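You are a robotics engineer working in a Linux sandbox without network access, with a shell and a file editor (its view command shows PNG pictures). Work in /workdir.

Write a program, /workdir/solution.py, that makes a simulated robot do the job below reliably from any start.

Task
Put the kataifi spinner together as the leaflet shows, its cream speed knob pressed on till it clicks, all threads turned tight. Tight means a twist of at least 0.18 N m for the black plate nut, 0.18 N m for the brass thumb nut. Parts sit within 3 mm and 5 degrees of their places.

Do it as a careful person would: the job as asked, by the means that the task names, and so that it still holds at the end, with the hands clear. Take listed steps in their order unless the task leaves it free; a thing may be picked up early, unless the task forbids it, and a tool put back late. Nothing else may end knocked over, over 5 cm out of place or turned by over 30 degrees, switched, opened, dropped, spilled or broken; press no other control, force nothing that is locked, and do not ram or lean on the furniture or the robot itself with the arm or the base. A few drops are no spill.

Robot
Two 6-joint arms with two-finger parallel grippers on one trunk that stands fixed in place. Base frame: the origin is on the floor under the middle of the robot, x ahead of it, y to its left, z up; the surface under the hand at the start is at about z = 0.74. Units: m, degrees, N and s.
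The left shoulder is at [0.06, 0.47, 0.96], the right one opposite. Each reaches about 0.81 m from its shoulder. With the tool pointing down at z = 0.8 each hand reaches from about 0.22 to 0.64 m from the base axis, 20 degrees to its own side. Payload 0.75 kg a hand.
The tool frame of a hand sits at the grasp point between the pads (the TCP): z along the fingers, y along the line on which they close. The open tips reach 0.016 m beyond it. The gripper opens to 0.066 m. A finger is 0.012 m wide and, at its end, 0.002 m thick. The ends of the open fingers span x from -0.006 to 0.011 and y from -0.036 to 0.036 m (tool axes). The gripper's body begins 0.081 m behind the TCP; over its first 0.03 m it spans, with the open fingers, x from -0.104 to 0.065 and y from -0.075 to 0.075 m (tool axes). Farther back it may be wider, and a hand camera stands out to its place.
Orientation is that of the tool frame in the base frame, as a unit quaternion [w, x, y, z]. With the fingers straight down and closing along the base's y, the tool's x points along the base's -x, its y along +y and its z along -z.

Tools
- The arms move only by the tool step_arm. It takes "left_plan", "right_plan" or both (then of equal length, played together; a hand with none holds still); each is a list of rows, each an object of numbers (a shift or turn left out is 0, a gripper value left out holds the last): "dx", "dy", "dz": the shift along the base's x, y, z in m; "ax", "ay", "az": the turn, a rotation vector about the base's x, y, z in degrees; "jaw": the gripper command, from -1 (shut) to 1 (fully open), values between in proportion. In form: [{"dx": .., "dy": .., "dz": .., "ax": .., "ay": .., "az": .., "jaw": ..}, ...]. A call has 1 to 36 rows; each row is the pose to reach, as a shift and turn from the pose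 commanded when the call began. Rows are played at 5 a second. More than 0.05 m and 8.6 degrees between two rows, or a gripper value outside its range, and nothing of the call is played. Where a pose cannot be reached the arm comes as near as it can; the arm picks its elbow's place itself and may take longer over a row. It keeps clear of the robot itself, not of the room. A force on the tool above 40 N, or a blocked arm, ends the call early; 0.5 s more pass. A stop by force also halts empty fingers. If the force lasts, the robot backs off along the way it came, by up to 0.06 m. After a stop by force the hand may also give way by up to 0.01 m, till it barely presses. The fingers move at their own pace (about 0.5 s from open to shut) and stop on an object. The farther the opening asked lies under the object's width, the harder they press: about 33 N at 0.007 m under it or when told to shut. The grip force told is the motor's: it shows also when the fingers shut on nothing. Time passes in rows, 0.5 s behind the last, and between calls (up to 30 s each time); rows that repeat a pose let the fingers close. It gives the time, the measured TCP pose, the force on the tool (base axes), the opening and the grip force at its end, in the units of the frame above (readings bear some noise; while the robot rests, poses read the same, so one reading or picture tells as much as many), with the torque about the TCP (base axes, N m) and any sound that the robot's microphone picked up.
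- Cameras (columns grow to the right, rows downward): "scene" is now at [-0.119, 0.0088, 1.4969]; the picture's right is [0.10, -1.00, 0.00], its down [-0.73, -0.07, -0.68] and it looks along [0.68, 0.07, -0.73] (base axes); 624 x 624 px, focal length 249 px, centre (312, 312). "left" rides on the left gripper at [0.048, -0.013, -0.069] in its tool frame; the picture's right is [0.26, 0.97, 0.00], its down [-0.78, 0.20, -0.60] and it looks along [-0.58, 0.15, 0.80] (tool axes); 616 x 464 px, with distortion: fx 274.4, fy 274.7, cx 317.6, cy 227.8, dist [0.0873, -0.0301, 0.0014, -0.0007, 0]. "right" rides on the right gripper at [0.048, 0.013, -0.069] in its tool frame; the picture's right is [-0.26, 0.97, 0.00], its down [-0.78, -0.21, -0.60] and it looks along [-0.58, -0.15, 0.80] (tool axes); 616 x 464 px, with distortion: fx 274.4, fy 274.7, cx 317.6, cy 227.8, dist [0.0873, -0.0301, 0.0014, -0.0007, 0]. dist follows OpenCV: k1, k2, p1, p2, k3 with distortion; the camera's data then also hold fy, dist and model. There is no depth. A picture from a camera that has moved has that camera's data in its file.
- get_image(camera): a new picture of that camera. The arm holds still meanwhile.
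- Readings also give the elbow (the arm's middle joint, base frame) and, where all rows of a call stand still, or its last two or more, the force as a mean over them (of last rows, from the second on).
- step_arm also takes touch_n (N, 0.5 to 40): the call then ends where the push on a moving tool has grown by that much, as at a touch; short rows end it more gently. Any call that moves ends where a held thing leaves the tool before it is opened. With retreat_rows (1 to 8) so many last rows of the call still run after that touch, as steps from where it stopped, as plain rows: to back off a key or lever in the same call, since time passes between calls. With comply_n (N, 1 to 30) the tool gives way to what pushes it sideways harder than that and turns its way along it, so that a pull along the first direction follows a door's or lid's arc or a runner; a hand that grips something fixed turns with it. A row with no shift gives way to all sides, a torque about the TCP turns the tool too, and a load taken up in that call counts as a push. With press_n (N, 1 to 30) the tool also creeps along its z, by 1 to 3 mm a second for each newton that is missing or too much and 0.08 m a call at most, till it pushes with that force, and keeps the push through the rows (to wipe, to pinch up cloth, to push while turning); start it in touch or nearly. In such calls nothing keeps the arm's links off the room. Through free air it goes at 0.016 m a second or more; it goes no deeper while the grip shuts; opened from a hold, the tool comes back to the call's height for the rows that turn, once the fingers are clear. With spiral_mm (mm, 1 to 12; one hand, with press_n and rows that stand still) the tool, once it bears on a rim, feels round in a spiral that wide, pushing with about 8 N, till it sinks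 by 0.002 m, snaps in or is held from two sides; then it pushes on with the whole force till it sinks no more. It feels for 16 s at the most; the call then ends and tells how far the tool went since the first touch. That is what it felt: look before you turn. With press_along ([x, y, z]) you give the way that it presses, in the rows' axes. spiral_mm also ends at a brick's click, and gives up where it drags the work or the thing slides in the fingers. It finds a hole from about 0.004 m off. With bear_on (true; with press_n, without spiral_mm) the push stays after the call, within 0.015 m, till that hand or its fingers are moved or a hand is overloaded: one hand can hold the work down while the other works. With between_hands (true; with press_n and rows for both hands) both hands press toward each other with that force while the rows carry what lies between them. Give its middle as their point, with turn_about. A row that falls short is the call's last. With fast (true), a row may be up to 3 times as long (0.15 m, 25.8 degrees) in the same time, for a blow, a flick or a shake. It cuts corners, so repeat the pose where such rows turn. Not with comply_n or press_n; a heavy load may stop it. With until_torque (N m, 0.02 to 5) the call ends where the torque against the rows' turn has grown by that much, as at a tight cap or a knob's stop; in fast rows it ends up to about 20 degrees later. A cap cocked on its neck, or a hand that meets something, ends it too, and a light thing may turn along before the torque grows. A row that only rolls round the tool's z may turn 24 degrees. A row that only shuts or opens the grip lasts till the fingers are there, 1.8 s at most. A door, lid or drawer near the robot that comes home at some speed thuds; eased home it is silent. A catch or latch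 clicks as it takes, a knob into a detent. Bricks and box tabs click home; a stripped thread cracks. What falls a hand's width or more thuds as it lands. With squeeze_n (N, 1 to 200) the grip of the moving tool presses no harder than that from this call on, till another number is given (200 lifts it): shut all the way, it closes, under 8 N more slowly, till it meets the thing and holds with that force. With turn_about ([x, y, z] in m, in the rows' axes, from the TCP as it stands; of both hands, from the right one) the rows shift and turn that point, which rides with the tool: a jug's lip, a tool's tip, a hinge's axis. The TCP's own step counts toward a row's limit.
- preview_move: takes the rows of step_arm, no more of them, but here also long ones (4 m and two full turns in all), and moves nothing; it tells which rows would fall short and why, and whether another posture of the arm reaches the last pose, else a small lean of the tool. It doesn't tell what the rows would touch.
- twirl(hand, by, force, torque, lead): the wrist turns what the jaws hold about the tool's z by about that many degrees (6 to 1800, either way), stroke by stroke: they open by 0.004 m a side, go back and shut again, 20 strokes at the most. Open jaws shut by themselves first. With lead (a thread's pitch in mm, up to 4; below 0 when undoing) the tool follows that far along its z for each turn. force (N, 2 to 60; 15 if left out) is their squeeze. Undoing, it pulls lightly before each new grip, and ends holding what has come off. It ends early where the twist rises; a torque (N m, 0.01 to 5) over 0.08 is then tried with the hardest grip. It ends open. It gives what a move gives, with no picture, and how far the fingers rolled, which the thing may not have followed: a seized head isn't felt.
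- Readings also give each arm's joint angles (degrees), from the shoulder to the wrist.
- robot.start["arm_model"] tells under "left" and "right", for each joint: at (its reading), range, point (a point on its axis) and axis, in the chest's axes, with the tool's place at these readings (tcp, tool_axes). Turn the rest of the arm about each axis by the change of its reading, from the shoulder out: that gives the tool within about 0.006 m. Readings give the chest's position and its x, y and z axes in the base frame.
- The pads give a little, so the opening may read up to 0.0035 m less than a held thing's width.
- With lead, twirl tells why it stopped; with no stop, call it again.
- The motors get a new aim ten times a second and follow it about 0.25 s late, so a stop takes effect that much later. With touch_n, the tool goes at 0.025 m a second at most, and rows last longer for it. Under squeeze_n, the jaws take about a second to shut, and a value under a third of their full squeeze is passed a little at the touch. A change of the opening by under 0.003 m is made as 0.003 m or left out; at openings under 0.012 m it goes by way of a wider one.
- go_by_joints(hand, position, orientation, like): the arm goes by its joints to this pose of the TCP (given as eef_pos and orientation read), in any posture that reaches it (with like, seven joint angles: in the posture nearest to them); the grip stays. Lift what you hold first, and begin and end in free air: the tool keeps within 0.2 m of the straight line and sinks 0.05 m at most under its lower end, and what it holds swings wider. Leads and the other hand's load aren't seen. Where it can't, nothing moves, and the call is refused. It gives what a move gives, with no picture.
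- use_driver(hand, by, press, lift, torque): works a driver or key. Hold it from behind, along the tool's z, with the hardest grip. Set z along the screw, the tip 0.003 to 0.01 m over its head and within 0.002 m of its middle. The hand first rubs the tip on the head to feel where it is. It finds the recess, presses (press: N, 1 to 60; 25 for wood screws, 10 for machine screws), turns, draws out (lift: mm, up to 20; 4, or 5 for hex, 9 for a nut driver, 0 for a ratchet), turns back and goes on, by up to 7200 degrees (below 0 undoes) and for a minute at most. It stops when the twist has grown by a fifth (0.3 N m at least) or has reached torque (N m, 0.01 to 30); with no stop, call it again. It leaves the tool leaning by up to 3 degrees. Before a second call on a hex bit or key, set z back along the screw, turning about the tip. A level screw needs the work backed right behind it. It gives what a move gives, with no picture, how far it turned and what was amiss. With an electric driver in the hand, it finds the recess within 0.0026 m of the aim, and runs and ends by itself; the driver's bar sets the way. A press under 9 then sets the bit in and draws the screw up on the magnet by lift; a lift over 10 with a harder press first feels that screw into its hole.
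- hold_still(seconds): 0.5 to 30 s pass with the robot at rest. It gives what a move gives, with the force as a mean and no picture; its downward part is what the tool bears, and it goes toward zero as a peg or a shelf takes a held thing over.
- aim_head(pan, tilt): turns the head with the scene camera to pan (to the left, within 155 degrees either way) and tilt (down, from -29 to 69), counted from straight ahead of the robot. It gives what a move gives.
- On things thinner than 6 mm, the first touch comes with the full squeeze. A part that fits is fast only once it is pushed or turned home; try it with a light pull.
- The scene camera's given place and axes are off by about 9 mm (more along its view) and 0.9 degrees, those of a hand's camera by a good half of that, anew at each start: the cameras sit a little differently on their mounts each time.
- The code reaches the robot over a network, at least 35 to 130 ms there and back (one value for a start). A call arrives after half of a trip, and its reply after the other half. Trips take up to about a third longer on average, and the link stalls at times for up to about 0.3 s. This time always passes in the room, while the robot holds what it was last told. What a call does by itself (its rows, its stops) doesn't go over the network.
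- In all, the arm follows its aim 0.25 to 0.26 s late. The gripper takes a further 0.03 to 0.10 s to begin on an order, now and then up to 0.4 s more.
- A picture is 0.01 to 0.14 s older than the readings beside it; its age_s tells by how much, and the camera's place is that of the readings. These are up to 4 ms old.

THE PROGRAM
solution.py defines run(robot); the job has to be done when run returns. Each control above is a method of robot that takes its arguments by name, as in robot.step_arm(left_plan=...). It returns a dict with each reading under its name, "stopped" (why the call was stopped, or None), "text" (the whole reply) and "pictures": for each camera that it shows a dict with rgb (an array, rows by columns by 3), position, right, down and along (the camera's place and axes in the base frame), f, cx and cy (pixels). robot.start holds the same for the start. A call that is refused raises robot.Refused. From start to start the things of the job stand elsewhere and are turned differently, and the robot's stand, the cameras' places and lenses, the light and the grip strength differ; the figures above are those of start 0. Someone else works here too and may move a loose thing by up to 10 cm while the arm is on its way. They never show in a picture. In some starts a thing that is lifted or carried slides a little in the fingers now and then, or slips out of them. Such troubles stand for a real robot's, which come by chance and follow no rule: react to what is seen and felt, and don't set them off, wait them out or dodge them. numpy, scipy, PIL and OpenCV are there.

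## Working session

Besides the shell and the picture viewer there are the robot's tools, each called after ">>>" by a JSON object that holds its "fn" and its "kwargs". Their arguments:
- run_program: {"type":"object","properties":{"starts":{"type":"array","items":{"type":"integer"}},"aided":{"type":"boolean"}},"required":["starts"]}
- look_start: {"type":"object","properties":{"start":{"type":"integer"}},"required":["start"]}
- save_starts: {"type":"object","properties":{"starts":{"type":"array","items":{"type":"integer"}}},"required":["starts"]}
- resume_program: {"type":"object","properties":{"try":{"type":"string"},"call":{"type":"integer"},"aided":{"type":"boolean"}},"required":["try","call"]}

Start 0 reads:
clock: 0.0
left_eef_pos: [0.3278, 0.1324, 0.99]
left_orientation: [-0.007, 0.001, 1.0, 0.008]
left_force: [-0.1, 0.1, 0.3]
left_torque: [0.04, 0.02, -0.04]
left_opening: 0.066
left_grip_force: 0.1
left_joint angles: [51.5, 15.7, 0.0, 82.6, 0.1, 83.0, 51.3]
left_elbow: [0.1458, 0.362, 1.233]
right_eef_pos: [0.3351, -0.1088, 0.9892]
right_orientation: [-0.007, -0.004, 1.0, -0.009]
right_force: [0.8, 0.4, 0.4]
right_torque: [-0.01, 0.01, 0.03]
right_opening: 0.066
right_grip_force: 0.0
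right_joint angles: [52.7, 20.3, 0.0, 75.8, 0.1, 85.2, 52.3]
right_elbow: [0.1569, -0.343, 1.2211]
chest position: [-0.0, -0.0, 0.96]
chest axes: [[1.0, 0.0, 0.0], [0.0, 1.0, 0.0], [0.0, 0.0, 1.0]]
head pan, tilt: [5.7, 47.0]
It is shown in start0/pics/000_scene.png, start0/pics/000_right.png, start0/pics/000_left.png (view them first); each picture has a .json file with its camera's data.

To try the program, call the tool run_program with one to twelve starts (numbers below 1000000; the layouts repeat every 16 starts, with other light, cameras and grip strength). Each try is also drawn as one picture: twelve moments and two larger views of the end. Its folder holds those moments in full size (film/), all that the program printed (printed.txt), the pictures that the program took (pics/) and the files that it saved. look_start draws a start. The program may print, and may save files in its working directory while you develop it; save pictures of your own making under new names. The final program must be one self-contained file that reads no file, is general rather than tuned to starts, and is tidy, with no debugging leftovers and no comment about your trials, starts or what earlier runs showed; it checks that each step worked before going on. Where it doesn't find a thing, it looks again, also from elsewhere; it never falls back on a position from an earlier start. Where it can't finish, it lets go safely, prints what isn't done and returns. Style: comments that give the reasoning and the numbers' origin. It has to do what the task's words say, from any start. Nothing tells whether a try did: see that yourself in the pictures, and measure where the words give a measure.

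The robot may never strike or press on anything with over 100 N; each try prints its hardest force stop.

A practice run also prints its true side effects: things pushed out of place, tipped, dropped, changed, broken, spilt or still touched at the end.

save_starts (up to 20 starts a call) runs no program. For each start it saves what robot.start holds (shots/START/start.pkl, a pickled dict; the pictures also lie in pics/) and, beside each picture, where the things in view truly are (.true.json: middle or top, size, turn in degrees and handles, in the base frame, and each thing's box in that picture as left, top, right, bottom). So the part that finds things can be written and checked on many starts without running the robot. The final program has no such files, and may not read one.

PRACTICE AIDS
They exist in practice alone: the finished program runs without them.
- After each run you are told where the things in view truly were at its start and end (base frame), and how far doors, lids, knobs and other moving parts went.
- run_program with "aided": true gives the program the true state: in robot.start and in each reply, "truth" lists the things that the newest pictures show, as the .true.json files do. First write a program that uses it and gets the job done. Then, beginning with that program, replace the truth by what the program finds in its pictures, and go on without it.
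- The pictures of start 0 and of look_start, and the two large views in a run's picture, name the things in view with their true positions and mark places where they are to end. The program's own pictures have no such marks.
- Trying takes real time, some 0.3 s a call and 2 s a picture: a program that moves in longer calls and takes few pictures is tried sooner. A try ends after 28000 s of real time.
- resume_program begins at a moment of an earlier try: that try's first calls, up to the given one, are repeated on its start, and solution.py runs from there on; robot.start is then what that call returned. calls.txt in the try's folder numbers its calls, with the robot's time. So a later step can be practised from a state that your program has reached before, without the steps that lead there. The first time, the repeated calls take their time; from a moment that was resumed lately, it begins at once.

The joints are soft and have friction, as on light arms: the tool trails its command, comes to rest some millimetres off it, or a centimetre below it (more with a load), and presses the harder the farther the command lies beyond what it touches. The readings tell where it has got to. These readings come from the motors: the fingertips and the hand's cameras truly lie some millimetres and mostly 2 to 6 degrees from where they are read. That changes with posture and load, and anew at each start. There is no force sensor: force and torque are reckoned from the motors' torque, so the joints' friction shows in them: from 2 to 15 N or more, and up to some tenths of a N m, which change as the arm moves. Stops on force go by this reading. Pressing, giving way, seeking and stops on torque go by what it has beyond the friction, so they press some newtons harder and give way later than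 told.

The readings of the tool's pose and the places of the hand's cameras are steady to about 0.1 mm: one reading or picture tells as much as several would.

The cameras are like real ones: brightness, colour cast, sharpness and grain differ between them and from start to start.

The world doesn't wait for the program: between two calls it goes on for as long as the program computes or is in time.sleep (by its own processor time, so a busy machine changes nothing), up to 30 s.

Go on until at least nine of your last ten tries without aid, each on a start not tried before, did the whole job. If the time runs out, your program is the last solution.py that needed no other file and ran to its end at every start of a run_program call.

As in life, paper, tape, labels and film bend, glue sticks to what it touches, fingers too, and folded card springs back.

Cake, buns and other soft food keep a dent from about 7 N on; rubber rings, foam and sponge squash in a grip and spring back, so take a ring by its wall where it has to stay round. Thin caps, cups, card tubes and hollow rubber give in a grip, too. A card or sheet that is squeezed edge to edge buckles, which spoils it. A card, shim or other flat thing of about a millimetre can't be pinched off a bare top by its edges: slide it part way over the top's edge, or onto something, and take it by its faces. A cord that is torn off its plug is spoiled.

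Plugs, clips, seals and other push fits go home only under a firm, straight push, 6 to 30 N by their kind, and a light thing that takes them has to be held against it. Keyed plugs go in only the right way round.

```bash
cd /workdir; ls -laR . | head -50; nproc; free -g; python3 -V; pip list 2>/dev/null
```

```text
.:
total 16
drwxr-xr-x  4 agent agent 4096 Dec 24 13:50 .
drwxr-xr-x 22 root  root  4096 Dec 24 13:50 ..
drwxr-xr-x  2 agent agent 4096 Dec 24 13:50 pics
drwxr-xr-x  3 agent agent 4096 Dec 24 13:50 start0

./pics:
total 8
drwxr-xr-x 2 agent agent 4096 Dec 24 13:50 .
drwxr-xr-x 4 agent agent 4096 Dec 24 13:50 ..

./start0:
total 12
drwxr-xr-x 3 agent agent 4096 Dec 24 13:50 .
drwxr-xr-x 4 agent agent 4096 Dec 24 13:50 ..
drwxr-xr-x 2 agent agent 4096 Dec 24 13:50 pics

./start0/pics:
total 1144
drwxr-xr-x 2 agent agent   4096 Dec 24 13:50 .
drwxr-xr-x 3 agent agent   4096 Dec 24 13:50 ..
-rw-r--r-- 1 agent agent    276 Jan  1  1970 000_left.json
-rw-r--r-- 1 agent agent 382364 Jan  1  1970 000_left.png
-rw-r--r-- 1 agent agent    278 Jan  1  1970 000_right.json
-rw-r--r-- 1 agent agent 343258 Jan  1  1970 000_right.png
-rw-r--r-- 1 agent agent    197 Jan  1  1970 000_scene.json
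-rw-r--r-- 1 agent agent 419157 Jan  1  1970 000_scene.png
2
               total        used        free      shared  buff/cache   available
Mem:               3           0           3           0           0           3
Swap:              0           0           0
Python 3.13.15
```

View /workdir/start0/pics/000_scene.png

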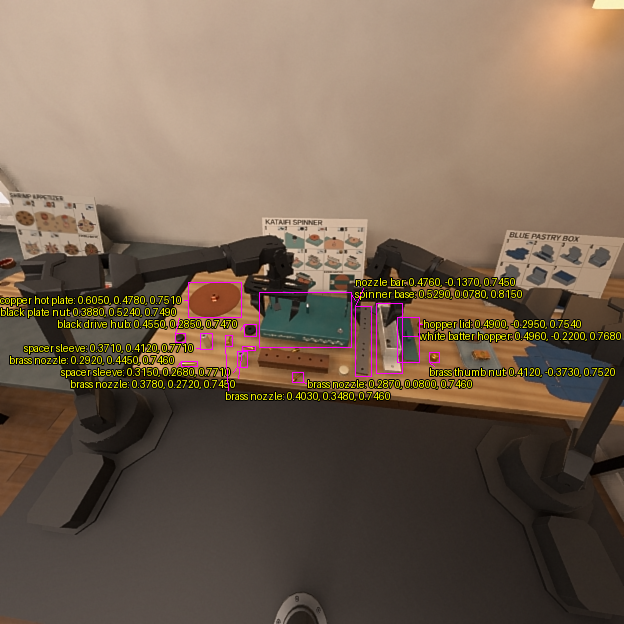

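View /workdir/start0/pics/000_left.png

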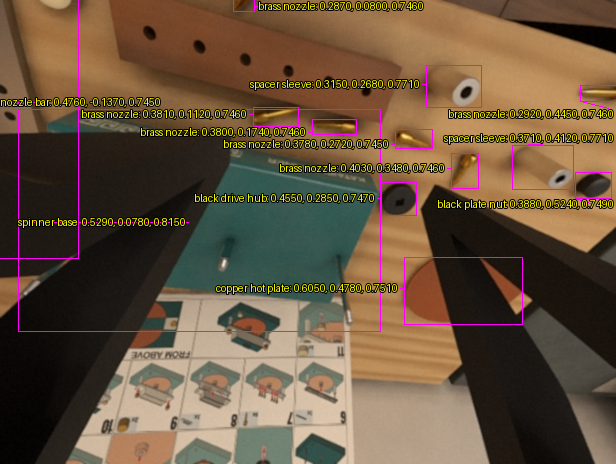

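View /workdir/start0/pics/000_right.png

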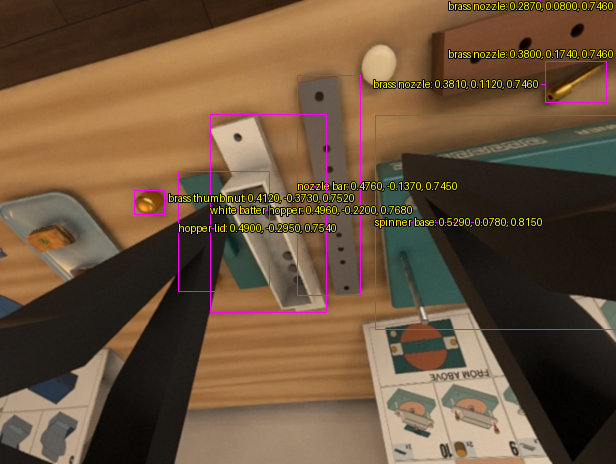

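>>> {"fn": "save_starts", "kwargs": {"starts": [0,1,2,3,4,5,6,7,8,9,10,11,12,13,14,15]}}

```text
shots/0: start.pkl, pics/000_scene.true.json, pics/000_right.true.json, pics/000_left.true.json
shots/1: start.pkl, pics/000_scene.true.json, pics/000_right.true.json, pics/000_left.true.json
shots/2: start.pkl, pics/000_scene.true.json, pics/000_right.true.json, pics/000_left.true.json
shots/3: start.pkl, pics/000_scene.true.json, pics/000_right.true.json, pics/000_left.true.json
shots/4: start.pkl, pics/000_scene.true.json, pics/000_right.true.json, pics/000_left.true.json
shots/5: start.pkl, pics/000_scene.true.json, pics/000_right.true.json, pics/000_left.true.json
shots/6: start.pkl, pics/000_scene.true.json, pics/000_right.true.json, pics/000_left.true.json
shots/7: start.pkl, pics/000_scene.true.json, pics/000_right.true.json, pics/000_left.true.json
shots/8: start.pkl, pics/000_scene.true.json, pics/000_right.true.json, pics/000_left.true.json
shots/9: start.pkl, pics/000_scene.true.json, pics/000_right.true.json, pics/000_left.true.json
shots/10: start.pkl, pics/000_scene.true.json, pics/000_right.true.json, pics/000_left.true.json
shots/11: start.pkl, pics/000_scene.true.json, pics/000_right.true.json, pics/000_left.true.json
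shots/12: start.pkl, pics/000_scene.true.json, pics/000_right.true.json, pics/000_left.true.json
shots/13: start.pkl, pics/000_scene.true.json, pics/000_right.true.json, pics/000_left.true.json
shots/14: start.pkl, pics/000_scene.true.json, pics/000_right.true.json, pics/000_left.true.json
shots/15: start.pkl, pics/000_scene.true.json, pics/000_right.true.json, pics/000_left.true.json
```

```bash
cd /workdir; cat start0/pics/*.json; python3 -c "
import numpy, scipy, PIL, cv2; print(numpy.__version__, scipy.__version__, PIL.__version__, cv2.__version__)
import pkgutil; print([m.name for m in pkgutil.iter_modules() if 'site-packages' in str(m.module_finder)])"; which gcc g++ cc
```

```text
{"position": [0.2806, 0.119, 1.0594], "right": [-0.2553, 0.9667, 0.0193], "down": [0.7835, 0.1951, 0.5898], "along": [0.5665, 0.1657, -0.8073], "f": 274.4, "cx": 317.6, "cy": 227.8, "fy": 274.7, "dist": [0.0873, -0.0301, 0.0014, -0.0007, 0], "model": "radial", "age_s": 0.101}{"position": [0.2886, -0.0952, 1.0586], "right": [0.2481, 0.9685, -0.0193], "down": [0.7848, -0.1893, 0.59], "along": [0.5678, -0.1616, -0.8071], "f": 274.4, "cx": 317.6, "cy": 227.8, "fy": 274.7, "dist": [0.0873, -0.0301, 0.0014, -0.0007, 0], "model": "radial", "age_s": 0.115}{"position": [-0.119, 0.0088, 1.4969], "right": [0.0994, -0.9951, 0.0], "down": [-0.7277, -0.0727, -0.6821], "along": [0.6787, 0.0678, -0.7313], "f": 249.4, "cx": 312.0, "cy": 312.0, "age_s": 0.12}2.3.5 1.16.1 12.3.0 4.12.0
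['OpenGL', 'PIL', 'absl', 'etils', 'fsspec', 'glfw', 'importlib_resources', 'mujoco', 'numpy', 'scipy', 'typing_extensions', 'zipp']which: no gcc in (/usr/local/sbin:/usr/local/bin:/usr/sbin:/usr/bin:/sbin:/bin)
which: no g++ in (/usr/local/sbin:/usr/local/bin:/usr/sbin:/usr/bin:/sbin:/bin)
which: no cc in (/usr/local/sbin:/usr/local/bin:/usr/sbin:/usr/bin:/sbin:/bin)
```

```bash
cd /workdir; ls -R shots/0; cat shots/0/pics/000_scene.true.json; python3 -c "
import pickle,pprint
d=pickle.load(open('shots/0/start.pkl','rb'))
for k,v in d.items():
    if k=='pictures':
        for c,p in v.items(): print(c,{a:(b if a!='rgb' else b.shape) for a,b in p.items()})
    else: print(k,':',v)
"
```

```text
shots/0:
pics
start.pkl

shots/0/pics:
000_left.json
000_left.png
000_left.true.json
000_right.json
000_right.png
000_right.true.json
000_scene.json
000_scene.png
000_scene.true.json
{"time_s": 0.0, "things": [{"name": "spinner base", "centre": [0.529, 0.078, 0.815], "size": [0.32, 0.21, 0.151], "yaw": -91.0, "tilt": 0, "foot_top_z": [0.74, 0.891], "box": [259, 292, 351, 347]}, {"name": "black drive hub", "centre": [0.455, 0.285, 0.747], "size": [0.044, 0.044, 0.014], "yaw": -165.0, "tilt": 0, "foot_top_z": [0.74, 0.754], "box": [244, 324, 256, 336]}, {"name": "copper hot plate", "centre": [0.605, 0.478, 0.751], "size": [0.21, 0.21, 0.022], "yaw": -58.0, "tilt": 0, "foot_top_z": [0.74, 0.762], "box": [188, 282, 241, 317]}, {"name": "spacer sleeve", "centre": [0.371, 0.412, 0.771], "size": [0.022, 0.022, 0.062], "yaw": 9.0, "tilt": 0, "foot_top_z": [0.74, 0.802], "box": [200, 333, 212, 349]}, {"name": "spacer sleeve", "centre": [0.315, 0.268, 0.771], "size": [0.022, 0.022, 0.062], "yaw": -144.0, "tilt": 0, "foot_top_z": [0.74, 0.802], "box": [237, 351, 247, 367]}, {"name": "brass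 nozzle", "centre": [0.378, 0.272, 0.745], "size": [0.014, 0.014, 0.048], "yaw": -7.0, "tilt": 82, "foot_top_z": [0.734, 0.757], "box": [242, 346, 255, 350]}, {"name": "brass nozzle", "centre": [0.292, 0.445, 0.746], "size": [0.014, 0.014, 0.048], "yaw": -168.0, "tilt": 82, "foot_top_z": [0.735, 0.756], "box": [181, 361, 197, 366]}, {"name": "brass nozzle", "centre": [0.38, 0.174, 0.746], "size": [0.014, 0.014, 0.048], "yaw": -171.0, "tilt": 82, "foot_top_z": [0.735, 0.756]}, {"name": "brass nozzle", "centre": [0.403, 0.348, 0.746], "size": [0.014, 0.014, 0.048], "yaw": -87.0, "tilt": 82, "foot_top_z": [0.735, 0.756], "box": [225, 335, 232, 346]}, {"name": "brass nozzle", "centre": [0.381, 0.112, 0.746], "size": [0.014, 0.014, 0.048], "yaw": 23.0, "tilt": 82, "foot_top_z": [0.735, 0.756]}, {"name": "brass nozzle", "centre": [0.287, 0.08, 0.746], "size": [0.014, 0.014, 0.048], "yaw": -125.0, "tilt": 82, "foot_top_z": [0.735, 0.756], "box": [292, 372, 303, 382]}, {"name": "nozzle bar", "centre": [0.476, -0.137, 0.745], "size": [0.31, 0.04, 0.01], "yaw": -4.0, "tilt": 0, "foot_top_z": [0.74, 0.75], "box": [355, 306, 371, 376]}, {"name": "white batter hopper", "centre": [0.496, -0.22, 0.768], "size": [0.31, 0.052, 0.056], "yaw": 2.0, "tilt": 0, "foot_top_z": [0.74, 0.796], "box": [376, 303, 402, 373]}, {"name": "hopper lid", "centre": [0.49, -0.295, 0.754], "size": [0.2, 0.052, 0.028], "yaw": 0.0, "tilt": 0, "foot_top_z": [0.74, 0.768], "box": [397, 317, 419, 362]}, {"name": "black plate nut", "centre": [0.388, 0.524, 0.749], "size": [0.03, 0.03, 0.018], "yaw": -156.0, "tilt": 0, "foot_top_z": [0.74, 0.758], "box": [175, 333, 185, 342]}, {"name": "brass thumb nut", "centre": [0.412, -0.373, 0.752], "size": [0.027, 0.027, 0.024], "yaw": -113.0, "tilt": 0, "foot_top_z": [0.74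, 0.764], "box": [429, 352, 439, 362]}]}stopped : None
text : clock: 0.0
left_eef_pos: [0.3278, 0.1324, 0.99]
left_orientation: [-0.007, 0.001, 1.0, 0.008]
left_force: [-0.1, 0.1, 0.3]
left_torque: [0.04, 0.02, -0.04]
left_opening: 0.066
left_grip_force: 0.1
left_joint angles: [51.5, 15.7, 0.0, 82.6, 0.1, 83.0, 51.3]
left_elbow: [0.1458, 0.362, 1.233]
right_eef_pos: [0.3351, -0.1088, 0.9892]
right_orientation: [-0.007, -0.004, 1.0, -0.009]
right_force: [0.8, 0.4, 0.4]
right_torque: [-0.01, 0.01, 0.03]
right_opening: 0.066
right_grip_force: 0.0
right_joint angles: [52.7, 20.3, 0.0, 75.8, 0.1, 85.2, 52.3]
right_elbow: [0.1569, -0.343, 1.2211]
chest position: [-0.0, -0.0, 0.96]
chest axes: [[1.0, 0.0, 0.0], [0.0, 1.0, 0.0], [0.0, 0.0, 1.0]]
head pan, tilt: [5.7, 47.0]
clock : 0.0
left_eef_pos : [0.3278, 0.1324, 0.99]
left_orientation : [-0.007, 0.001, 1.0, 0.008]
left_force : [-0.1, 0.1, 0.3]
left_torque : [0.04, 0.02, -0.04]
left_opening : 0.066
left_grip_force : 0.1
left_joint angles : [51.5, 15.7, 0.0, 82.6, 0.1, 83.0, 51.3]
left_elbow : [0.1458, 0.362, 1.233]
right_eef_pos : [0.3351, -0.1088, 0.9892]
right_orientation : [-0.007, -0.004, 1.0, -0.009]
right_force : [0.8, 0.4, 0.4]
right_torque : [-0.01, 0.01, 0.03]
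right_opening : 0.066
right_grip_force : 0.0
right_joint angles : [52.7, 20.3, 0.0, 75.8, 0.1, 85.2, 52.3]
right_elbow : [0.1569, -0.343, 1.2211]
chest position : [-0.0, -0.0, 0.96]
chest axes : [[1.0, 0.0, 0.0], [0.0, 1.0, 0.0], [0.0, 0.0, 1.0]]
head pan, tilt : [5.7, 47.0]
scene {'position': array([-0.119 ,  0.0088,  1.4969]), 'right': array([ 0.0994, -0.9951,  0.    ]), 'down': array([-0.7277, -0.0727, -0.6821]), 'along': array([ 0.6787,  0.0678, -0.7313]), 'f': 249.4, 'cx': 312.0, 'cy': 312.0, 'age_s': 0.12, 'rgb': (624, 624, 3)}
right {'position': array([ 0.2886, -0.0952,  1.0586]), 'right': array([ 0.2481,  0.9685, -0.0193]), 'down': array([ 0.7848, -0.1893,  0.59  ]), 'along': array([ 0.5678, -0.1616, -0.8071]), 'f': 274.4, 'cx': 317.6, 'cy': 227.8, 'fy': 274.7, 'dist': array([ 0.0873, -0.0301,  0.0014, -0.0007,  0.    ]), 'model': 'radial', 'age_s': 0.115, 'rgb': (464, 616, 3)}
left {'position': array([0.2806, 0.119 , 1.0594]), 'right': array([-0.2553,  0.9667,  0.0193]), 'down': array([0.7835, 0.1951, 0.5898]), 'along': array([ 0.5665,  0.1657, -0.8073]), 'f': 274.4, 'cx': 317.6, 'cy': 227.8, 'fy': 274.7, 'dist': array([ 0.0873, -0.0301,  0.0014, -0.0007,  0.    ]), 'model': 'radial', 'age_s': 0.101, 'rgb': (464, 616, 3)}
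arm_model : {'left': {'at': [51.54, 15.66, 0.0, 82.63, 0.08, 82.96, 51.33], 'range': [[-175.0, 175.0], [-104.0, 70.0], [0.0, 0.0], [2.0, 178.0], [-175.0, 175.0], [-105.0, 126.0], [-175.0, 175.0]], 'point': [[0.06, 0.47, -0.048], [0.06, 0.47, 0.0], [0.06, 0.47, 0.0], [0.146, 0.3617, 0.2728], [0.2691, 0.2067, 0.2439], [0.3307, 0.1293, 0.2295], [0.3291, 0.131, 0.1248]], 'axis': [[0.0, 0.0, -1.0], [0.783, 0.622, 0.0], [0.0, 0.0, 0.0], [0.783, 0.622, 0.0], [-0.6155, 0.7748, 0.1442], [0.7829, 0.6222, -0.0014], [0.0148, -0.0163, 0.9998]], 'slides': [False, False, False, False, False, False, False], 'tcp': [0.3278, 0.1325, 0.0298], 'tool_axes': [[-0.9999, 0.0025, 0.014], [0.0027, 0.9999, 0.0163], [-0.014, 0.0163, -0.9998]]}, 'right': {'at': [52.71, 20.31, 0.0, 75.77, 0.05, 85.19, 52.29], 'range': [[-175.0, 175.0], [-104.0, 70.0], [0.0, 0.0], [2.0, 178.0], [-175.0, 175.0], [-105.0, 126.0], [-175.0, 175.0]], 'point': [[0.06, -0.47, -0.0481], [0.06, -0.47, 0.0], [0.06, -0.47, 0.0], [0.1569, -0.3427, 0.2607], [0.2774, -0.1845, 0.2395], [0.3377, -0.1054, 0.2289], [0.3362, -0.1072, 0.1242]], 'axis': [[0.0, 0.0, 1.0], [-0.7955, 0.6059, 0.0], [0.0, 0.0, 0.0], [-0.7955, 0.6059, 0.0], [0.6025, 0.7911, -0.1059], [-0.7955, 0.606, 0.0009], [-0.0142, -0.0171, -0.9998]], 'slides': [False, False, False, False, False, False, False], 'tcp': [0.3349, -0.1088, 0.0292], 'tool_axes': [[-0.9999, -0.0063, 0.0135], [-0.0065, 0.9998, -0.017], [-0.0134, -0.0171, -0.9998]]}}
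```

```bash
cd /workdir; mkdir -p v; python3 -c "
from PIL import Image
W=Image.new('RGB',(2000,2000))
for i in range(16):
    im=Image.open(f'shots/{i}/pics/000_scene.png').crop((100,190,520,440)).resize((1000,595),Image.LANCZOS)
    if i%6==0: W=Image.new('RGB',(2000,1785))
    W.paste(im,((i%2)*1000,((i%6)//2)*595))
    W.save(f'v/ov{i//6}.png')
"
```

```text
(no output)
```

View /workdir/v/ov0.png

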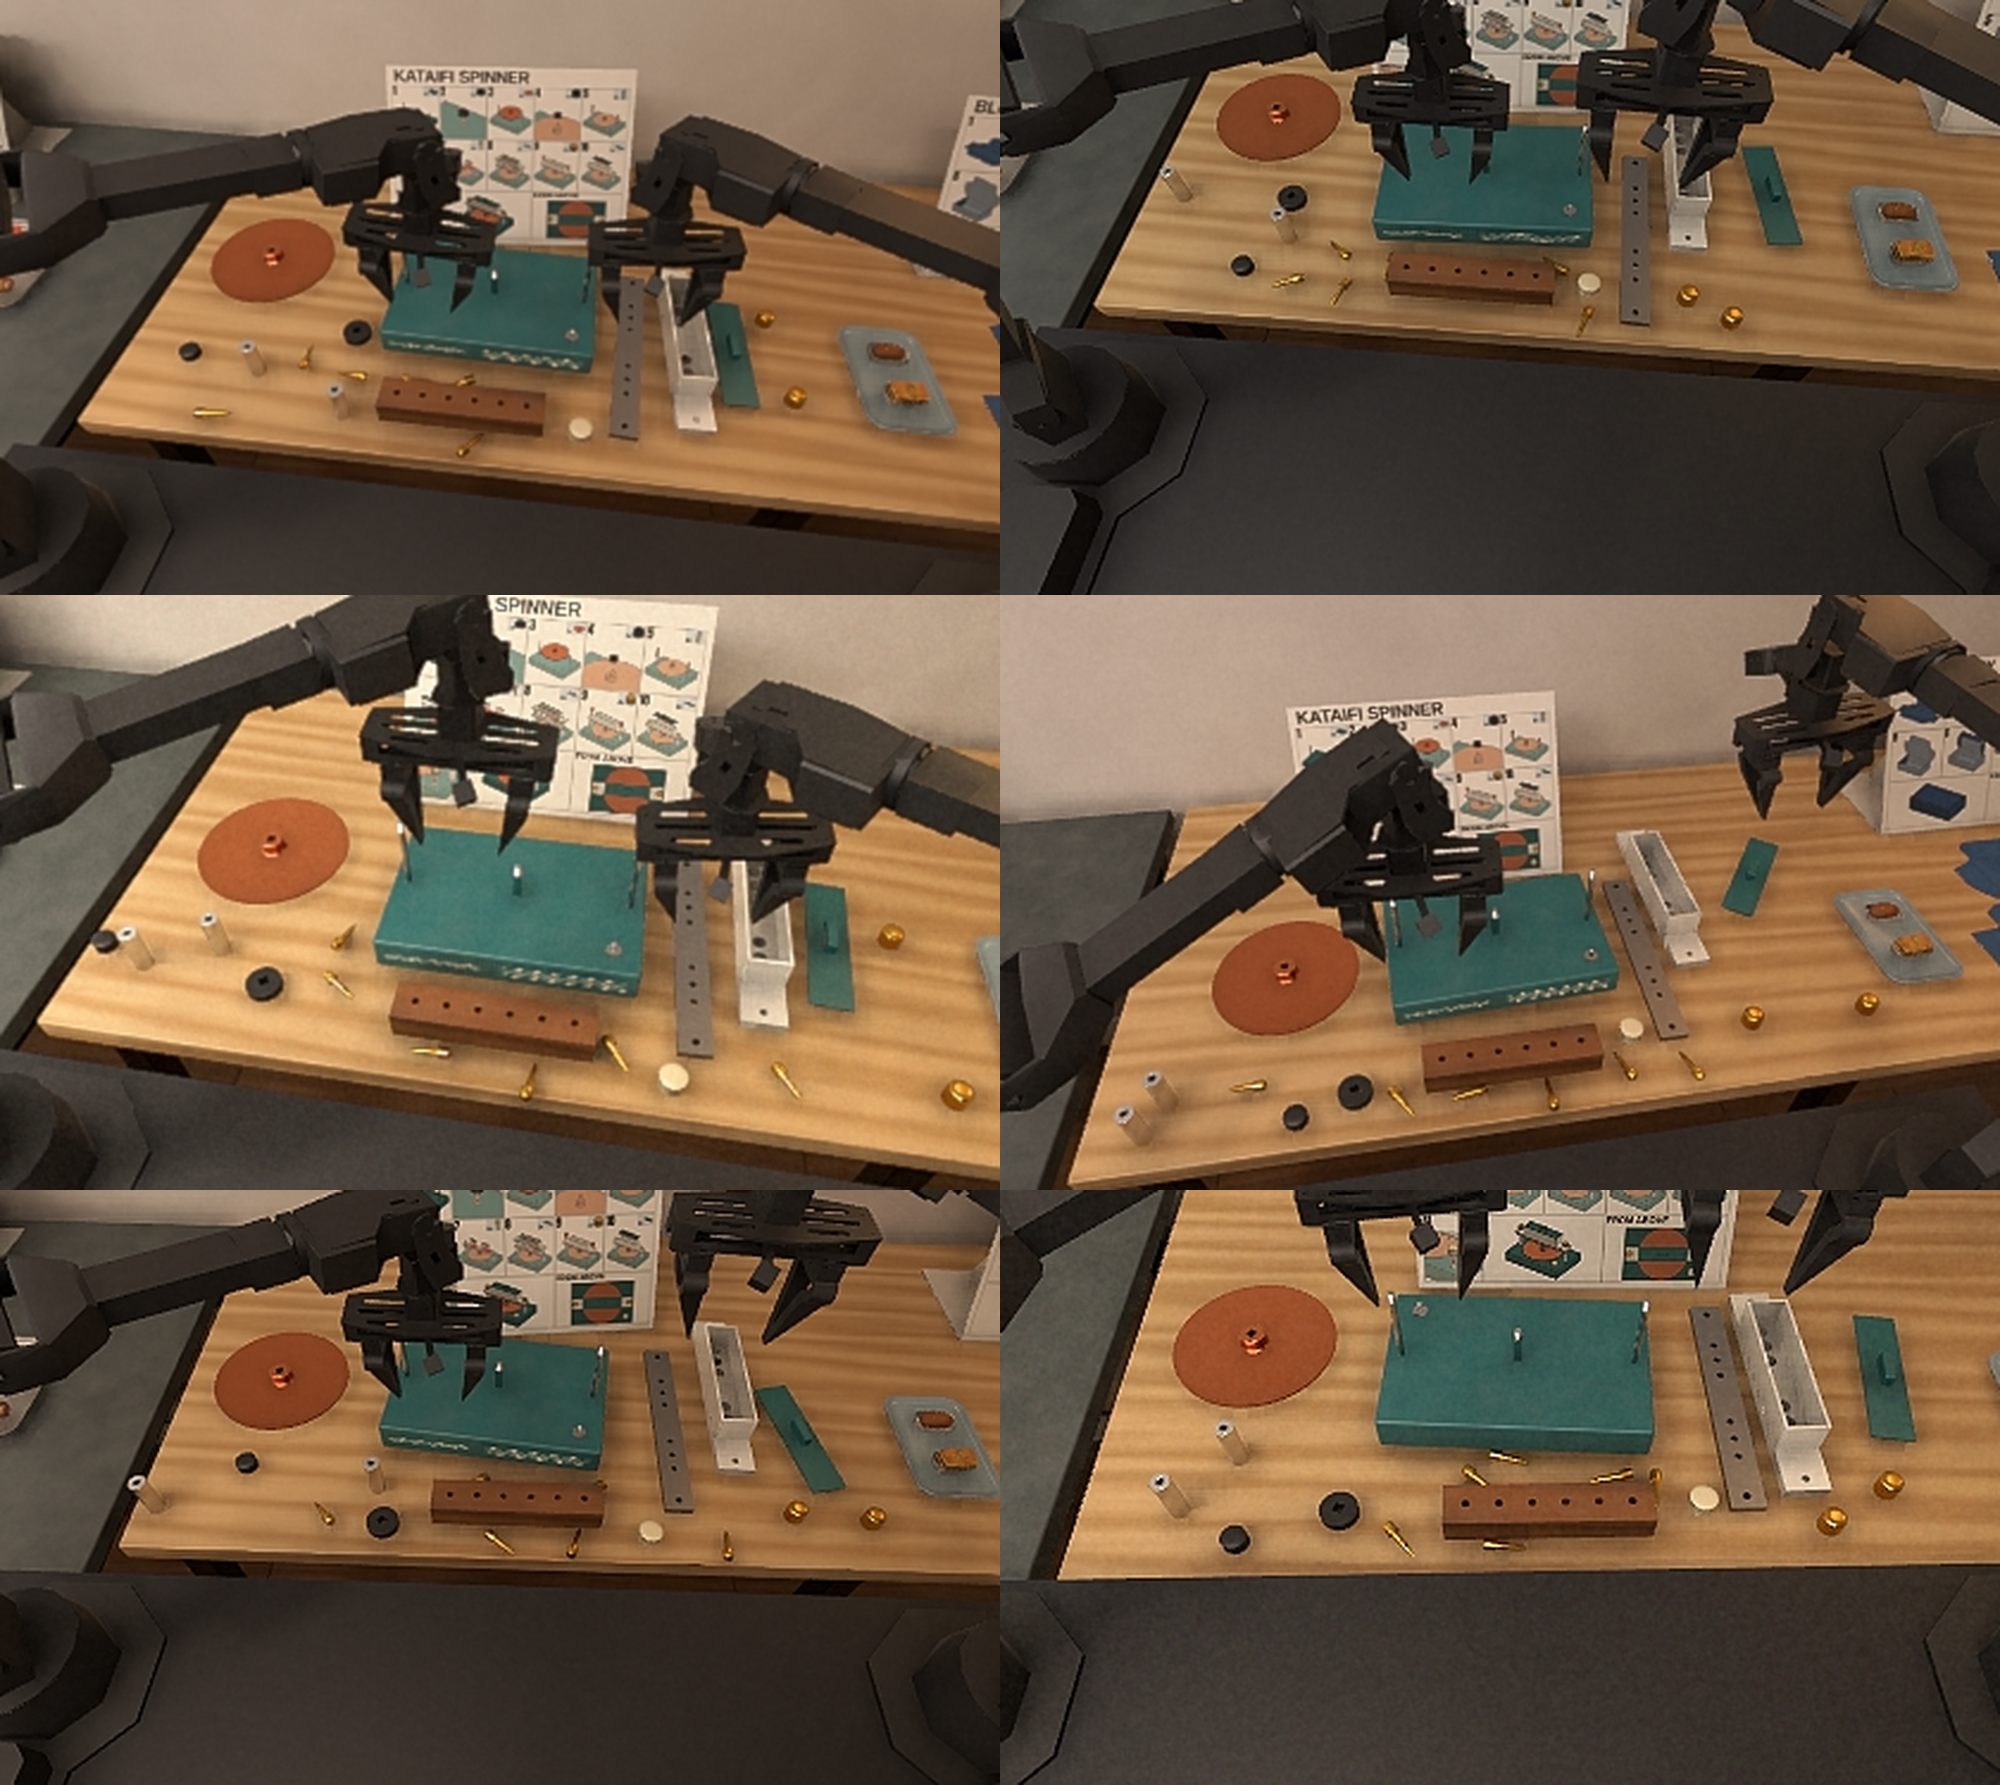

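```bash
cd /workdir; python3 -c "
import json
for i in range(16):
    d=json.load(open(f'shots/{i}/pics/000_scene.true.json'))
    print('---',i)
    for t in d['things']:
        print('  %-20s'%t['name'],t['centre'],t['size'],t['yaw'],t['tilt'], {k:v for k,v in t.items() if k not in ('name','centre','size','yaw','tilt','box','foot_top_z')} or '')
" | awk '/---/{n++} n<=5'
```

```text
--- 0
  spinner base         [0.529, 0.078, 0.815] [0.32, 0.21, 0.151] -91.0 0 
  black drive hub      [0.455, 0.285, 0.747] [0.044, 0.044, 0.014] -165.0 0 
  copper hot plate     [0.605, 0.478, 0.751] [0.21, 0.21, 0.022] -58.0 0 
  spacer sleeve        [0.371, 0.412, 0.771] [0.022, 0.022, 0.062] 9.0 0 
  spacer sleeve        [0.315, 0.268, 0.771] [0.022, 0.022, 0.062] -144.0 0 
  brass nozzle         [0.378, 0.272, 0.745] [0.014, 0.014, 0.048] -7.0 82 
  brass nozzle         [0.292, 0.445, 0.746] [0.014, 0.014, 0.048] -168.0 82 
  brass nozzle         [0.38, 0.174, 0.746] [0.014, 0.014, 0.048] -171.0 82 
  brass nozzle         [0.403, 0.348, 0.746] [0.014, 0.014, 0.048] -87.0 82 
  brass nozzle         [0.381, 0.112, 0.746] [0.014, 0.014, 0.048] 23.0 82 
  brass nozzle         [0.287, 0.08, 0.746] [0.014, 0.014, 0.048] -125.0 82 
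  nozzle bar           [0.476, -0.137, 0.745] [0.31, 0.04, 0.01] -4.0 0 
  white batter hopper  [0.496, -0.22, 0.768] [0.31, 0.052, 0.056] 2.0 0 
  hopper lid           [0.49, -0.295, 0.754] [0.2, 0.052, 0.028] 0.0 0 
  black plate nut      [0.388, 0.524, 0.749] [0.03, 0.03, 0.018] -156.0 0 
  brass thumb nut      [0.412, -0.373, 0.752] [0.027, 0.027, 0.024] -113.0 0 
--- 1
  spinner base         [0.511, 0.096, 0.815] [0.32, 0.21, 0.151] -88.0 0 
  black drive hub      [0.469, 0.396, 0.747] [0.044, 0.044, 0.014] 49.0 0 
  copper hot plate     [0.652, 0.469, 0.751] [0.21, 0.21, 0.022] -19.0 0 
  spacer sleeve        [0.461, 0.568, 0.771] [0.022, 0.022, 0.062] 96.0 0 
  spacer sleeve        [0.396, 0.383, 0.771] [0.022, 0.022, 0.062] 42.0 0 
  brass nozzle         [0.353, 0.224, 0.745] [0.014, 0.014, 0.048] 75.0 82 
  brass nozzle         [0.318, 0.364, 0.746] [0.014, 0.014, 0.048] 18.0 82 
  brass nozzle         [0.285, -0.06, 0.746] [0.014, 0.014, 0.048] 70.0 82 
  brass nozzle         [0.378, -0.016, 0.746] [0.014, 0.014, 0.048] -38.0 82 
  brass nozzle         [0.38, 0.302, 0.745] [0.014, 0.014, 0.048] -39.0 82 
  brass nozzle         [0.305, 0.286, 0.746] [0.014, 0.014, 0.048] 67.0 82 
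  nozzle bar           [0.444, -0.134, 0.745] [0.31, 0.04, 0.01] -2.0 0 
  white batter hopper  [0.576, -0.213, 0.768] [0.31, 0.052, 0.056] -1.0 0 
  hopper lid           [0.539, -0.348, 0.754] [0.2, 0.052, 0.028] -175.0 0 
  black plate nut      [0.337, 0.434, 0.749] [0.03, 0.03, 0.018] 152.0 0 
  brass thumb nut      [0.337, -0.204, 0.752] [0.027, 0.027, 0.024] -68.0 0 
--- 2
  spinner base         [0.505, 0.1, 0.815] [0.32, 0.21, 0.151] -90.0 0 
  black drive hub      [0.349, 0.382, 0.747] [0.044, 0.044, 0.014] 36.0 0 
  copper hot plate     [0.576, 0.459, 0.751] [0.21, 0.21, 0.022] -83.0 0 
  spacer sleeve        [0.359, 0.543, 0.771] [0.022, 0.022, 0.062] 164.0 0 
  spacer sleeve        [0.394, 0.457, 0.771] [0.022, 0.022, 0.062] -107.0 0 
  brass nozzle         [0.363, 0.293, 0.745] [0.014, 0.014, 0.048] 146.0 82 
  brass nozzle         [0.437, 0.31, 0.746] [0.014, 0.014, 0.048] -106.0 82 
  brass nozzle         [0.318, -0.225, 0.746] [0.014, 0.014, 0.048] 127.0 82 
  brass nozzle         [0.324, -0.04, 0.746] [0.014, 0.014, 0.048] 127.0 82 
  brass nozzle         [0.293, 0.166, 0.745] [0.014, 0.014, 0.048] 1.0 82 
  brass nozzle         [0.275, 0.05, 0.745] [0.014, 0.014, 0.048] -98.0 82 
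  nozzle bar           [0.49, -0.121, 0.745] [0.31, 0.04, 0.01] 2.0 0 
  white batter hopper  [0.54, -0.204, 0.768] [0.31, 0.052, 0.056] 0.0 0 
  hopper lid           [0.522, -0.289, 0.754] [0.2, 0.052, 0.028] -4.0 0 
  black plate nut      [0.378, 0.604, 0.749] [0.03, 0.03, 0.018] -128.0 0 
  brass thumb nut      [0.329, -0.399, 0.752] [0.027, 0.027, 0.024] 102.0 0 
--- 3
  spinner base         [0.527, -0.105, 0.815] [0.32, 0.21, 0.151] -87.0 0 
  black drive hub      [0.323, 0.102, 0.747] [0.044, 0.044, 0.014] -71.0 0 
  copper hot plate     [0.531, 0.204, 0.751] [0.21, 0.21, 0.022] -86.0 0 
  spacer sleeve        [0.345, 0.333, 0.771] [0.022, 0.022, 0.062] 178.0 0 
  spacer sleeve        [0.304, 0.355, 0.771] [0.022, 0.022, 0.062] -99.0 0 
  brass nozzle         [0.351, 0.239, 0.745] [0.014, 0.014, 0.048] -3.0 82 
  brass nozzle         [0.3, -0.04, 0.746] [0.014, 0.014, 0.048] 6.0 82 
  brass nozzle         [0.301, 0.044, 0.746] [0.014, 0.014, 0.048] 126.0 82 
  brass nozzle         [0.286, -0.141, 0.745] [0.014, 0.014, 0.048] -95.0 82 
  brass nozzle         [0.298, -0.331, 0.745] [0.014, 0.014, 0.048] -71.0 82 
  brass nozzle         [0.311, -0.244, 0.746] [0.014, 0.014, 0.048] -73.0 82 
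  nozzle bar           [0.495, -0.325, 0.745] [0.31, 0.04, 0.01] 0.0 0 
  white batter hopper  [0.613, -0.391, 0.768] [0.31, 0.052, 0.056] 1.0 0 
  hopper lid           [0.631, -0.563, 0.754] [0.2, 0.052, 0.028] -37.0 0 
  black plate nut      [0.299, 0.174, 0.749] [0.03, 0.03, 0.018] 100.0 0 
  brass thumb nut      [0.349, -0.61, 0.752] [0.027, 0.027, 0.024] -86.0 0 
--- 4
  spinner base         [0.524, 0.031, 0.815] [0.32, 0.21, 0.151] -96.0 0 
  black drive hub      [0.306, 0.181, 0.747] [0.044, 0.044, 0.014] 140.0 0 
  copper hot plate     [0.569, 0.379, 0.751] [0.21, 0.21, 0.022] -71.0 0 
  spacer sleeve        [0.366, 0.197, 0.771] [0.022, 0.022, 0.062] 53.0 0 
  spacer sleeve        [0.323, 0.497, 0.771] [0.022, 0.022, 0.062] -111.0 0 
  brass nozzle         [0.379, 0.063, 0.745] [0.014, 0.014, 0.048] -155.0 82 
  brass nozzle         [0.281, 0.021, 0.745] [0.014, 0.014, 0.048] 141.0 82 
  brass nozzle         [0.289, -0.282, 0.746] [0.014, 0.014, 0.048] -98.0 82 
  brass nozzle         [0.286, -0.079, 0.746] [0.014, 0.014, 0.048] -108.0 82 
  brass nozzle         [0.32, 0.265, 0.746] [0.014, 0.014, 0.048] -48.0 82 
  brass nozzle         [0.377, -0.103, 0.746] [0.014, 0.014, 0.048] 6.0 82 
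  nozzle bar           [0.495, -0.225, 0.745] [0.31, 0.04, 0.01] 0.0 0 
  white batter hopper  [0.563, -0.318, 0.768] [0.31, 0.052, 0.056] -1.0 0 
  hopper lid           [0.478, -0.42, 0.754] [0.2, 0.052, 0.028] 13.0 0 
  black plate nut      [0.397, 0.39, 0.749] [0.03, 0.03, 0.018] -123.0 0 
  brass thumb nut      [0.34, -0.383, 0.752] [0.027, 0.027, 0.024] 89.0 0 
```

>>> {"fn": "look_start", "kwargs": {"start": 5}}

```text
clock: 0.0
left_eef_pos: [0.3465, 0.0702, 1.0377]
left_orientation: [-0.007, 0.001, 1.0, 0.01]
left_force: [0.2, 0.7, 0.9]
left_torque: [-0.01, -0.01, -0.01]
left_opening: 0.0661
left_grip_force: 0.2
left_joint angles: [54.4, 29.7, 0.0, 51.5, 0.0, 100.2, 54.2]
left_elbow: [0.1771, 0.3071, 1.1908]
right_eef_pos: [0.3035, -0.183, 1.0894]
right_orientation: [-0.004, -0.002, 1.0, -0.009]
right_force: [0.0, -1.8, -1.0]
right_torque: [0.02, -0.01, 0.01]
right_opening: 0.0661
right_grip_force: 0.0
right_joint angles: [49.8, 4.4, 0.0, 79.0, -0.2, 97.8, 49.5]
right_elbow: [0.1131, -0.407, 1.2547]
chest position: [0.0002, 0.0, 0.96]
chest axes: [[1.0, 0.0004, 0.0], [-0.0004, 1.0, 0.0], [0.0, 0.0, 1.0]]
head pan, tilt: [-1.8, 57.5]
pictures: runs/002_start5/pics/000_scene.png, runs/002_start5/pics/000_right.png, runs/002_start5/pics/000_left.png
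```

```bash
cd /workdir; python3 -c "
import json
for i in range(16):
    T={}
    for c in ('scene','left','right'):
        d=json.load(open(f'shots/{i}/pics/000_{c}.true.json'))
        for t in d['things']: T[(t['name'],tuple(t['centre']))]=t
    s={}
    for t in T.values(): s.setdefault(t['name'].split()[-1] if 'nut' not in t['name'] else t['name'].split()[1],[]).append('(%.2f,%.2f,%d)'%(t['centre'][0],t['centre'][1],t['yaw']))
    print(i,'; '.join(k+' '+''.join(v) for k,v in s.items()))
import pickle
for i in range(16):
    d=pickle.load(open(f'shots/{i}/start.pkl','rb'))
    print(i,d['left_eef_pos'],d['right_eef_pos'],d['chest position'],d['head pan, tilt'],d['scene']['position'],d['scene']['f'],d['left']['f'],d['left']['rgb'].shape,d['scene']['rgb'].shape, d['arm_model']['left']['point'][1],d['left']['dist'][:2])
"
```

```text
0 base (0.53,0.08,-91); hub (0.46,0.28,-165); plate (0.60,0.48,-58)(0.39,0.52,-156); sleeve (0.37,0.41,9)(0.32,0.27,-144); nozzle (0.38,0.27,-7)(0.29,0.45,-168)(0.38,0.17,-171)(0.40,0.35,-87)(0.38,0.11,23)(0.29,0.08,-125); bar (0.48,-0.14,-4); hopper (0.50,-0.22,2); lid (0.49,-0.29,0); thumb (0.41,-0.37,-113)
1 base (0.51,0.10,-88); hub (0.47,0.40,49); plate (0.65,0.47,-19)(0.34,0.43,152); sleeve (0.46,0.57,96)(0.40,0.38,42); nozzle (0.35,0.22,75)(0.32,0.36,18)(0.28,-0.06,70)(0.38,-0.02,-38)(0.38,0.30,-39)(0.30,0.29,67); bar (0.44,-0.13,-2); hopper (0.58,-0.21,-1); lid (0.54,-0.35,-175); thumb (0.34,-0.20,-68)
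2 base (0.51,0.10,-90); hub (0.35,0.38,36); plate (0.58,0.46,-83)(0.38,0.60,-128); sleeve (0.36,0.54,164)(0.39,0.46,-107); nozzle (0.36,0.29,146)(0.44,0.31,-106)(0.32,-0.23,127)(0.32,-0.04,127)(0.29,0.17,1)(0.28,0.05,-98); bar (0.49,-0.12,2); hopper (0.54,-0.20,0); lid (0.52,-0.29,-4); thumb (0.33,-0.40,102)
3 base (0.53,-0.10,-87); hub (0.32,0.10,-71); plate (0.53,0.20,-86)(0.30,0.17,100); sleeve (0.34,0.33,178)(0.30,0.35,-99); nozzle (0.35,0.24,-3)(0.30,-0.04,6)(0.30,0.04,126)(0.29,-0.14,-95)(0.30,-0.33,-71)(0.31,-0.24,-73); bar (0.49,-0.33,0); hopper (0.61,-0.39,1); lid (0.63,-0.56,-37); thumb (0.35,-0.61,-86)
4 base (0.52,0.03,-96); hub (0.31,0.18,140); plate (0.57,0.38,-71)(0.40,0.39,-123); sleeve (0.37,0.20,53)(0.32,0.50,-111); nozzle (0.38,0.06,-155)(0.28,0.02,141)(0.29,-0.28,-98)(0.29,-0.08,-108)(0.32,0.27,-48)(0.38,-0.10,6); bar (0.49,-0.23,0); hopper (0.56,-0.32,-1); lid (0.48,-0.42,13); thumb (0.34,-0.38,89)
5 base (0.48,-0.02,86); hub (0.30,0.18,-111); plate (0.55,0.32,56)(0.26,0.29,-60); sleeve (0.30,0.36,-85)(0.37,0.31,-141); nozzle (0.34,-0.13,-165)(0.32,-0.17,86)(0.26,0.11,131)(0.36,-0.01,175)(0.33,0.03,133)(0.25,-0.00,176); bar (0.45,-0.28,0); hopper (0.46,-0.34,2); lid (0.48,-0.48,171); thumb (0.32,-0.44,-124)
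6 base (0.52,-0.14,-94); hub (0.57,0.07,114); plate (0.60,0.24,-91)(0.39,0.27,-33); sleeve (0.45,0.22,132)(0.45,0.08,-32); nozzle (0.39,0.17,-159)(0.45,0.15,-26)(0.28,-0.09,50)(0.37,-0.21,171)(0.31,-0.31,-163)(0.33,0.03,-99); bar (0.49,-0.38,0); hopper (0.51,-0.45,-2); lid (0.56,-0.60,-44); thumb (0.35,-0.58,9)
7 base (0.51,-0.12,-90); hub (0.37,0.13,-56); plate (0.57,0.26,-70)(0.34,0.22,-100); sleeve (0.37,0.31,-118)(0.38,0.40,-127); nozzle (0.39,0.04,129)(0.29,0.15,83)(0.29,0.08,-123)(0.37,-0.19,174)(0.28,-0.02,104)(0.32,-0.40,116); bar (0.49,-0.33,0); hopper (0.52,-0.39,1); lid (0.56,-0.55,83); thumb (0.48,-0.48,-36)
8 base (0.51,0.07,-89); hub (0.43,0.38,-68); plate (0.64,0.47,-168)(0.30,0.34,109); sleeve (0.44,0.52,5)(0.35,0.50,66); nozzle (0.28,0.46,78)(0.35,0.21,56)(0.45,0.28,-74)(0.64,0.28,91)(0.29,0.28,115)(0.30,0.13,-175); bar (0.49,-0.12,0); hopper (0.52,-0.21,-5); lid (0.52,-0.30,-1); thumb (0.30,-0.16,150)
9 base (0.53,0.08,-88); hub (0.61,0.31,-32); plate (0.55,0.48,84)(0.39,0.41,-117); sleeve (0.34,0.47,-111)(0.53,0.28,-23); nozzle (0.34,0.54,86)(0.29,0.31,-163)(0.35,0.28,45)(0.38,0.08,-163)(0.27,0.17,-66); bar (0.47,-0.13,-2); hopper (0.51,-0.20,1); lid (0.39,-0.36,138); thumb (0.31,-0.22,-173)(0.69,-0.35,-65)
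10 base (0.52,0.01,-88); hub (0.33,0.19,-94); plate (0.57,0.35,-173)(0.33,0.28,-71); sleeve (0.32,0.43,-178)(0.38,0.25,-109); nozzle (0.38,0.19,180)(0.36,0.38,-21)(0.34,-0.16,52)(0.29,0.12,121)(0.37,-0.02,-14)(0.29,-0.08,-171); bar (0.49,-0.23,0); hopper (0.59,-0.30,2); lid (0.53,-0.45,-50); thumb (0.39,-0.32,-55)
11 base (0.53,-0.11,-92); hub (0.34,0.10,-133); plate (0.59,0.28,-131)(0.40,0.26,88); sleeve (0.30,0.38,117)(0.35,0.20,-161); nozzle (0.37,-0.09,176)(0.28,-0.31,-34)(0.29,-0.17,162)(0.34,0.04,-87)(0.38,-0.14,-4)(0.29,-0.36,78); bar (0.49,-0.33,0); hopper (0.51,-0.42,-1); lid (0.49,-0.49,-2); thumb (0.52,-0.56,143)
12 base (0.53,-0.11,-94); hub (0.38,0.16,-147); plate (0.54,0.20,-89)(0.31,0.24,-135); sleeve (0.56,0.36,54)(0.42,0.36,-48); nozzle (0.29,0.19,94)(0.38,-0.03,111)(0.34,0.08,-42)(0.37,-0.14,-180)(0.38,-0.22,-12)(0.33,-0.22,-86); bar (0.49,-0.33,0); hopper (0.55,-0.42,-1); lid (0.52,-0.52,-12); thumb (0.37,-0.57,-58)
13 base (0.47,-0.05,-88); hub (0.41,0.26,-82); plate (0.58,0.30,-96)(0.29,0.41,33); sleeve (0.26,0.33,-154)(0.36,0.36,-41); nozzle (0.61,0.15,-69)(0.32,0.20,136)(0.27,0.26,-149)(0.27,0.10,70)(0.33,-0.06,24)(0.24,-0.14,-29); bar (0.41,-0.27,-1); hopper (0.50,-0.37,-8); lid (0.55,-0.53,13); thumb (0.27,-0.37,-50)
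14 base (0.51,0.05,-90); hub (0.38,0.30,-13); plate (0.54,0.39,-85)(0.38,0.50,164); sleeve (0.36,0.41,-164)(0.34,0.21,161); nozzle (0.37,-0.11,156)(0.41,-0.13,99)(0.29,0.04,10)(0.36,0.15,75)(0.31,0.37,89)(0.37,-0.00,179); bar (0.49,-0.17,0); hopper (0.52,-0.26,0); lid (0.55,-0.39,-30); thumb (0.30,-0.10,-74)
15 base (0.53,0.00,91); hub (0.39,0.22,-31); plate (0.59,0.39,150)(0.31,0.24,-59); sleeve (0.45,0.22,-1)(0.32,0.33,-1); nozzle (0.38,0.03,-5)(0.39,-0.04,8)(0.30,-0.29,99)(0.38,0.14,112)(0.30,0.18,-89)(0.39,-0.40,119); bar (0.48,-0.22,-1); hopper (0.56,-0.30,6); lid (0.61,-0.45,-167); thumb (0.38,-0.16,70)Traceback (most recent call last):
  File "<string>", line 14, in <module>
    print(i,d['left_eef_pos'],d['right_eef_pos'],d['chest position'],d['head pan, tilt'],d['scene']['position'],d['scene']['f'],d['left']['f'],d['left']['rgb'].shape,d['scene']['rgb'].shape, d['arm_model']['left']['point'][1],d['left']['dist'][:2])
                                                                                         ~^^^^^^^^^
KeyError: 'scene'
```

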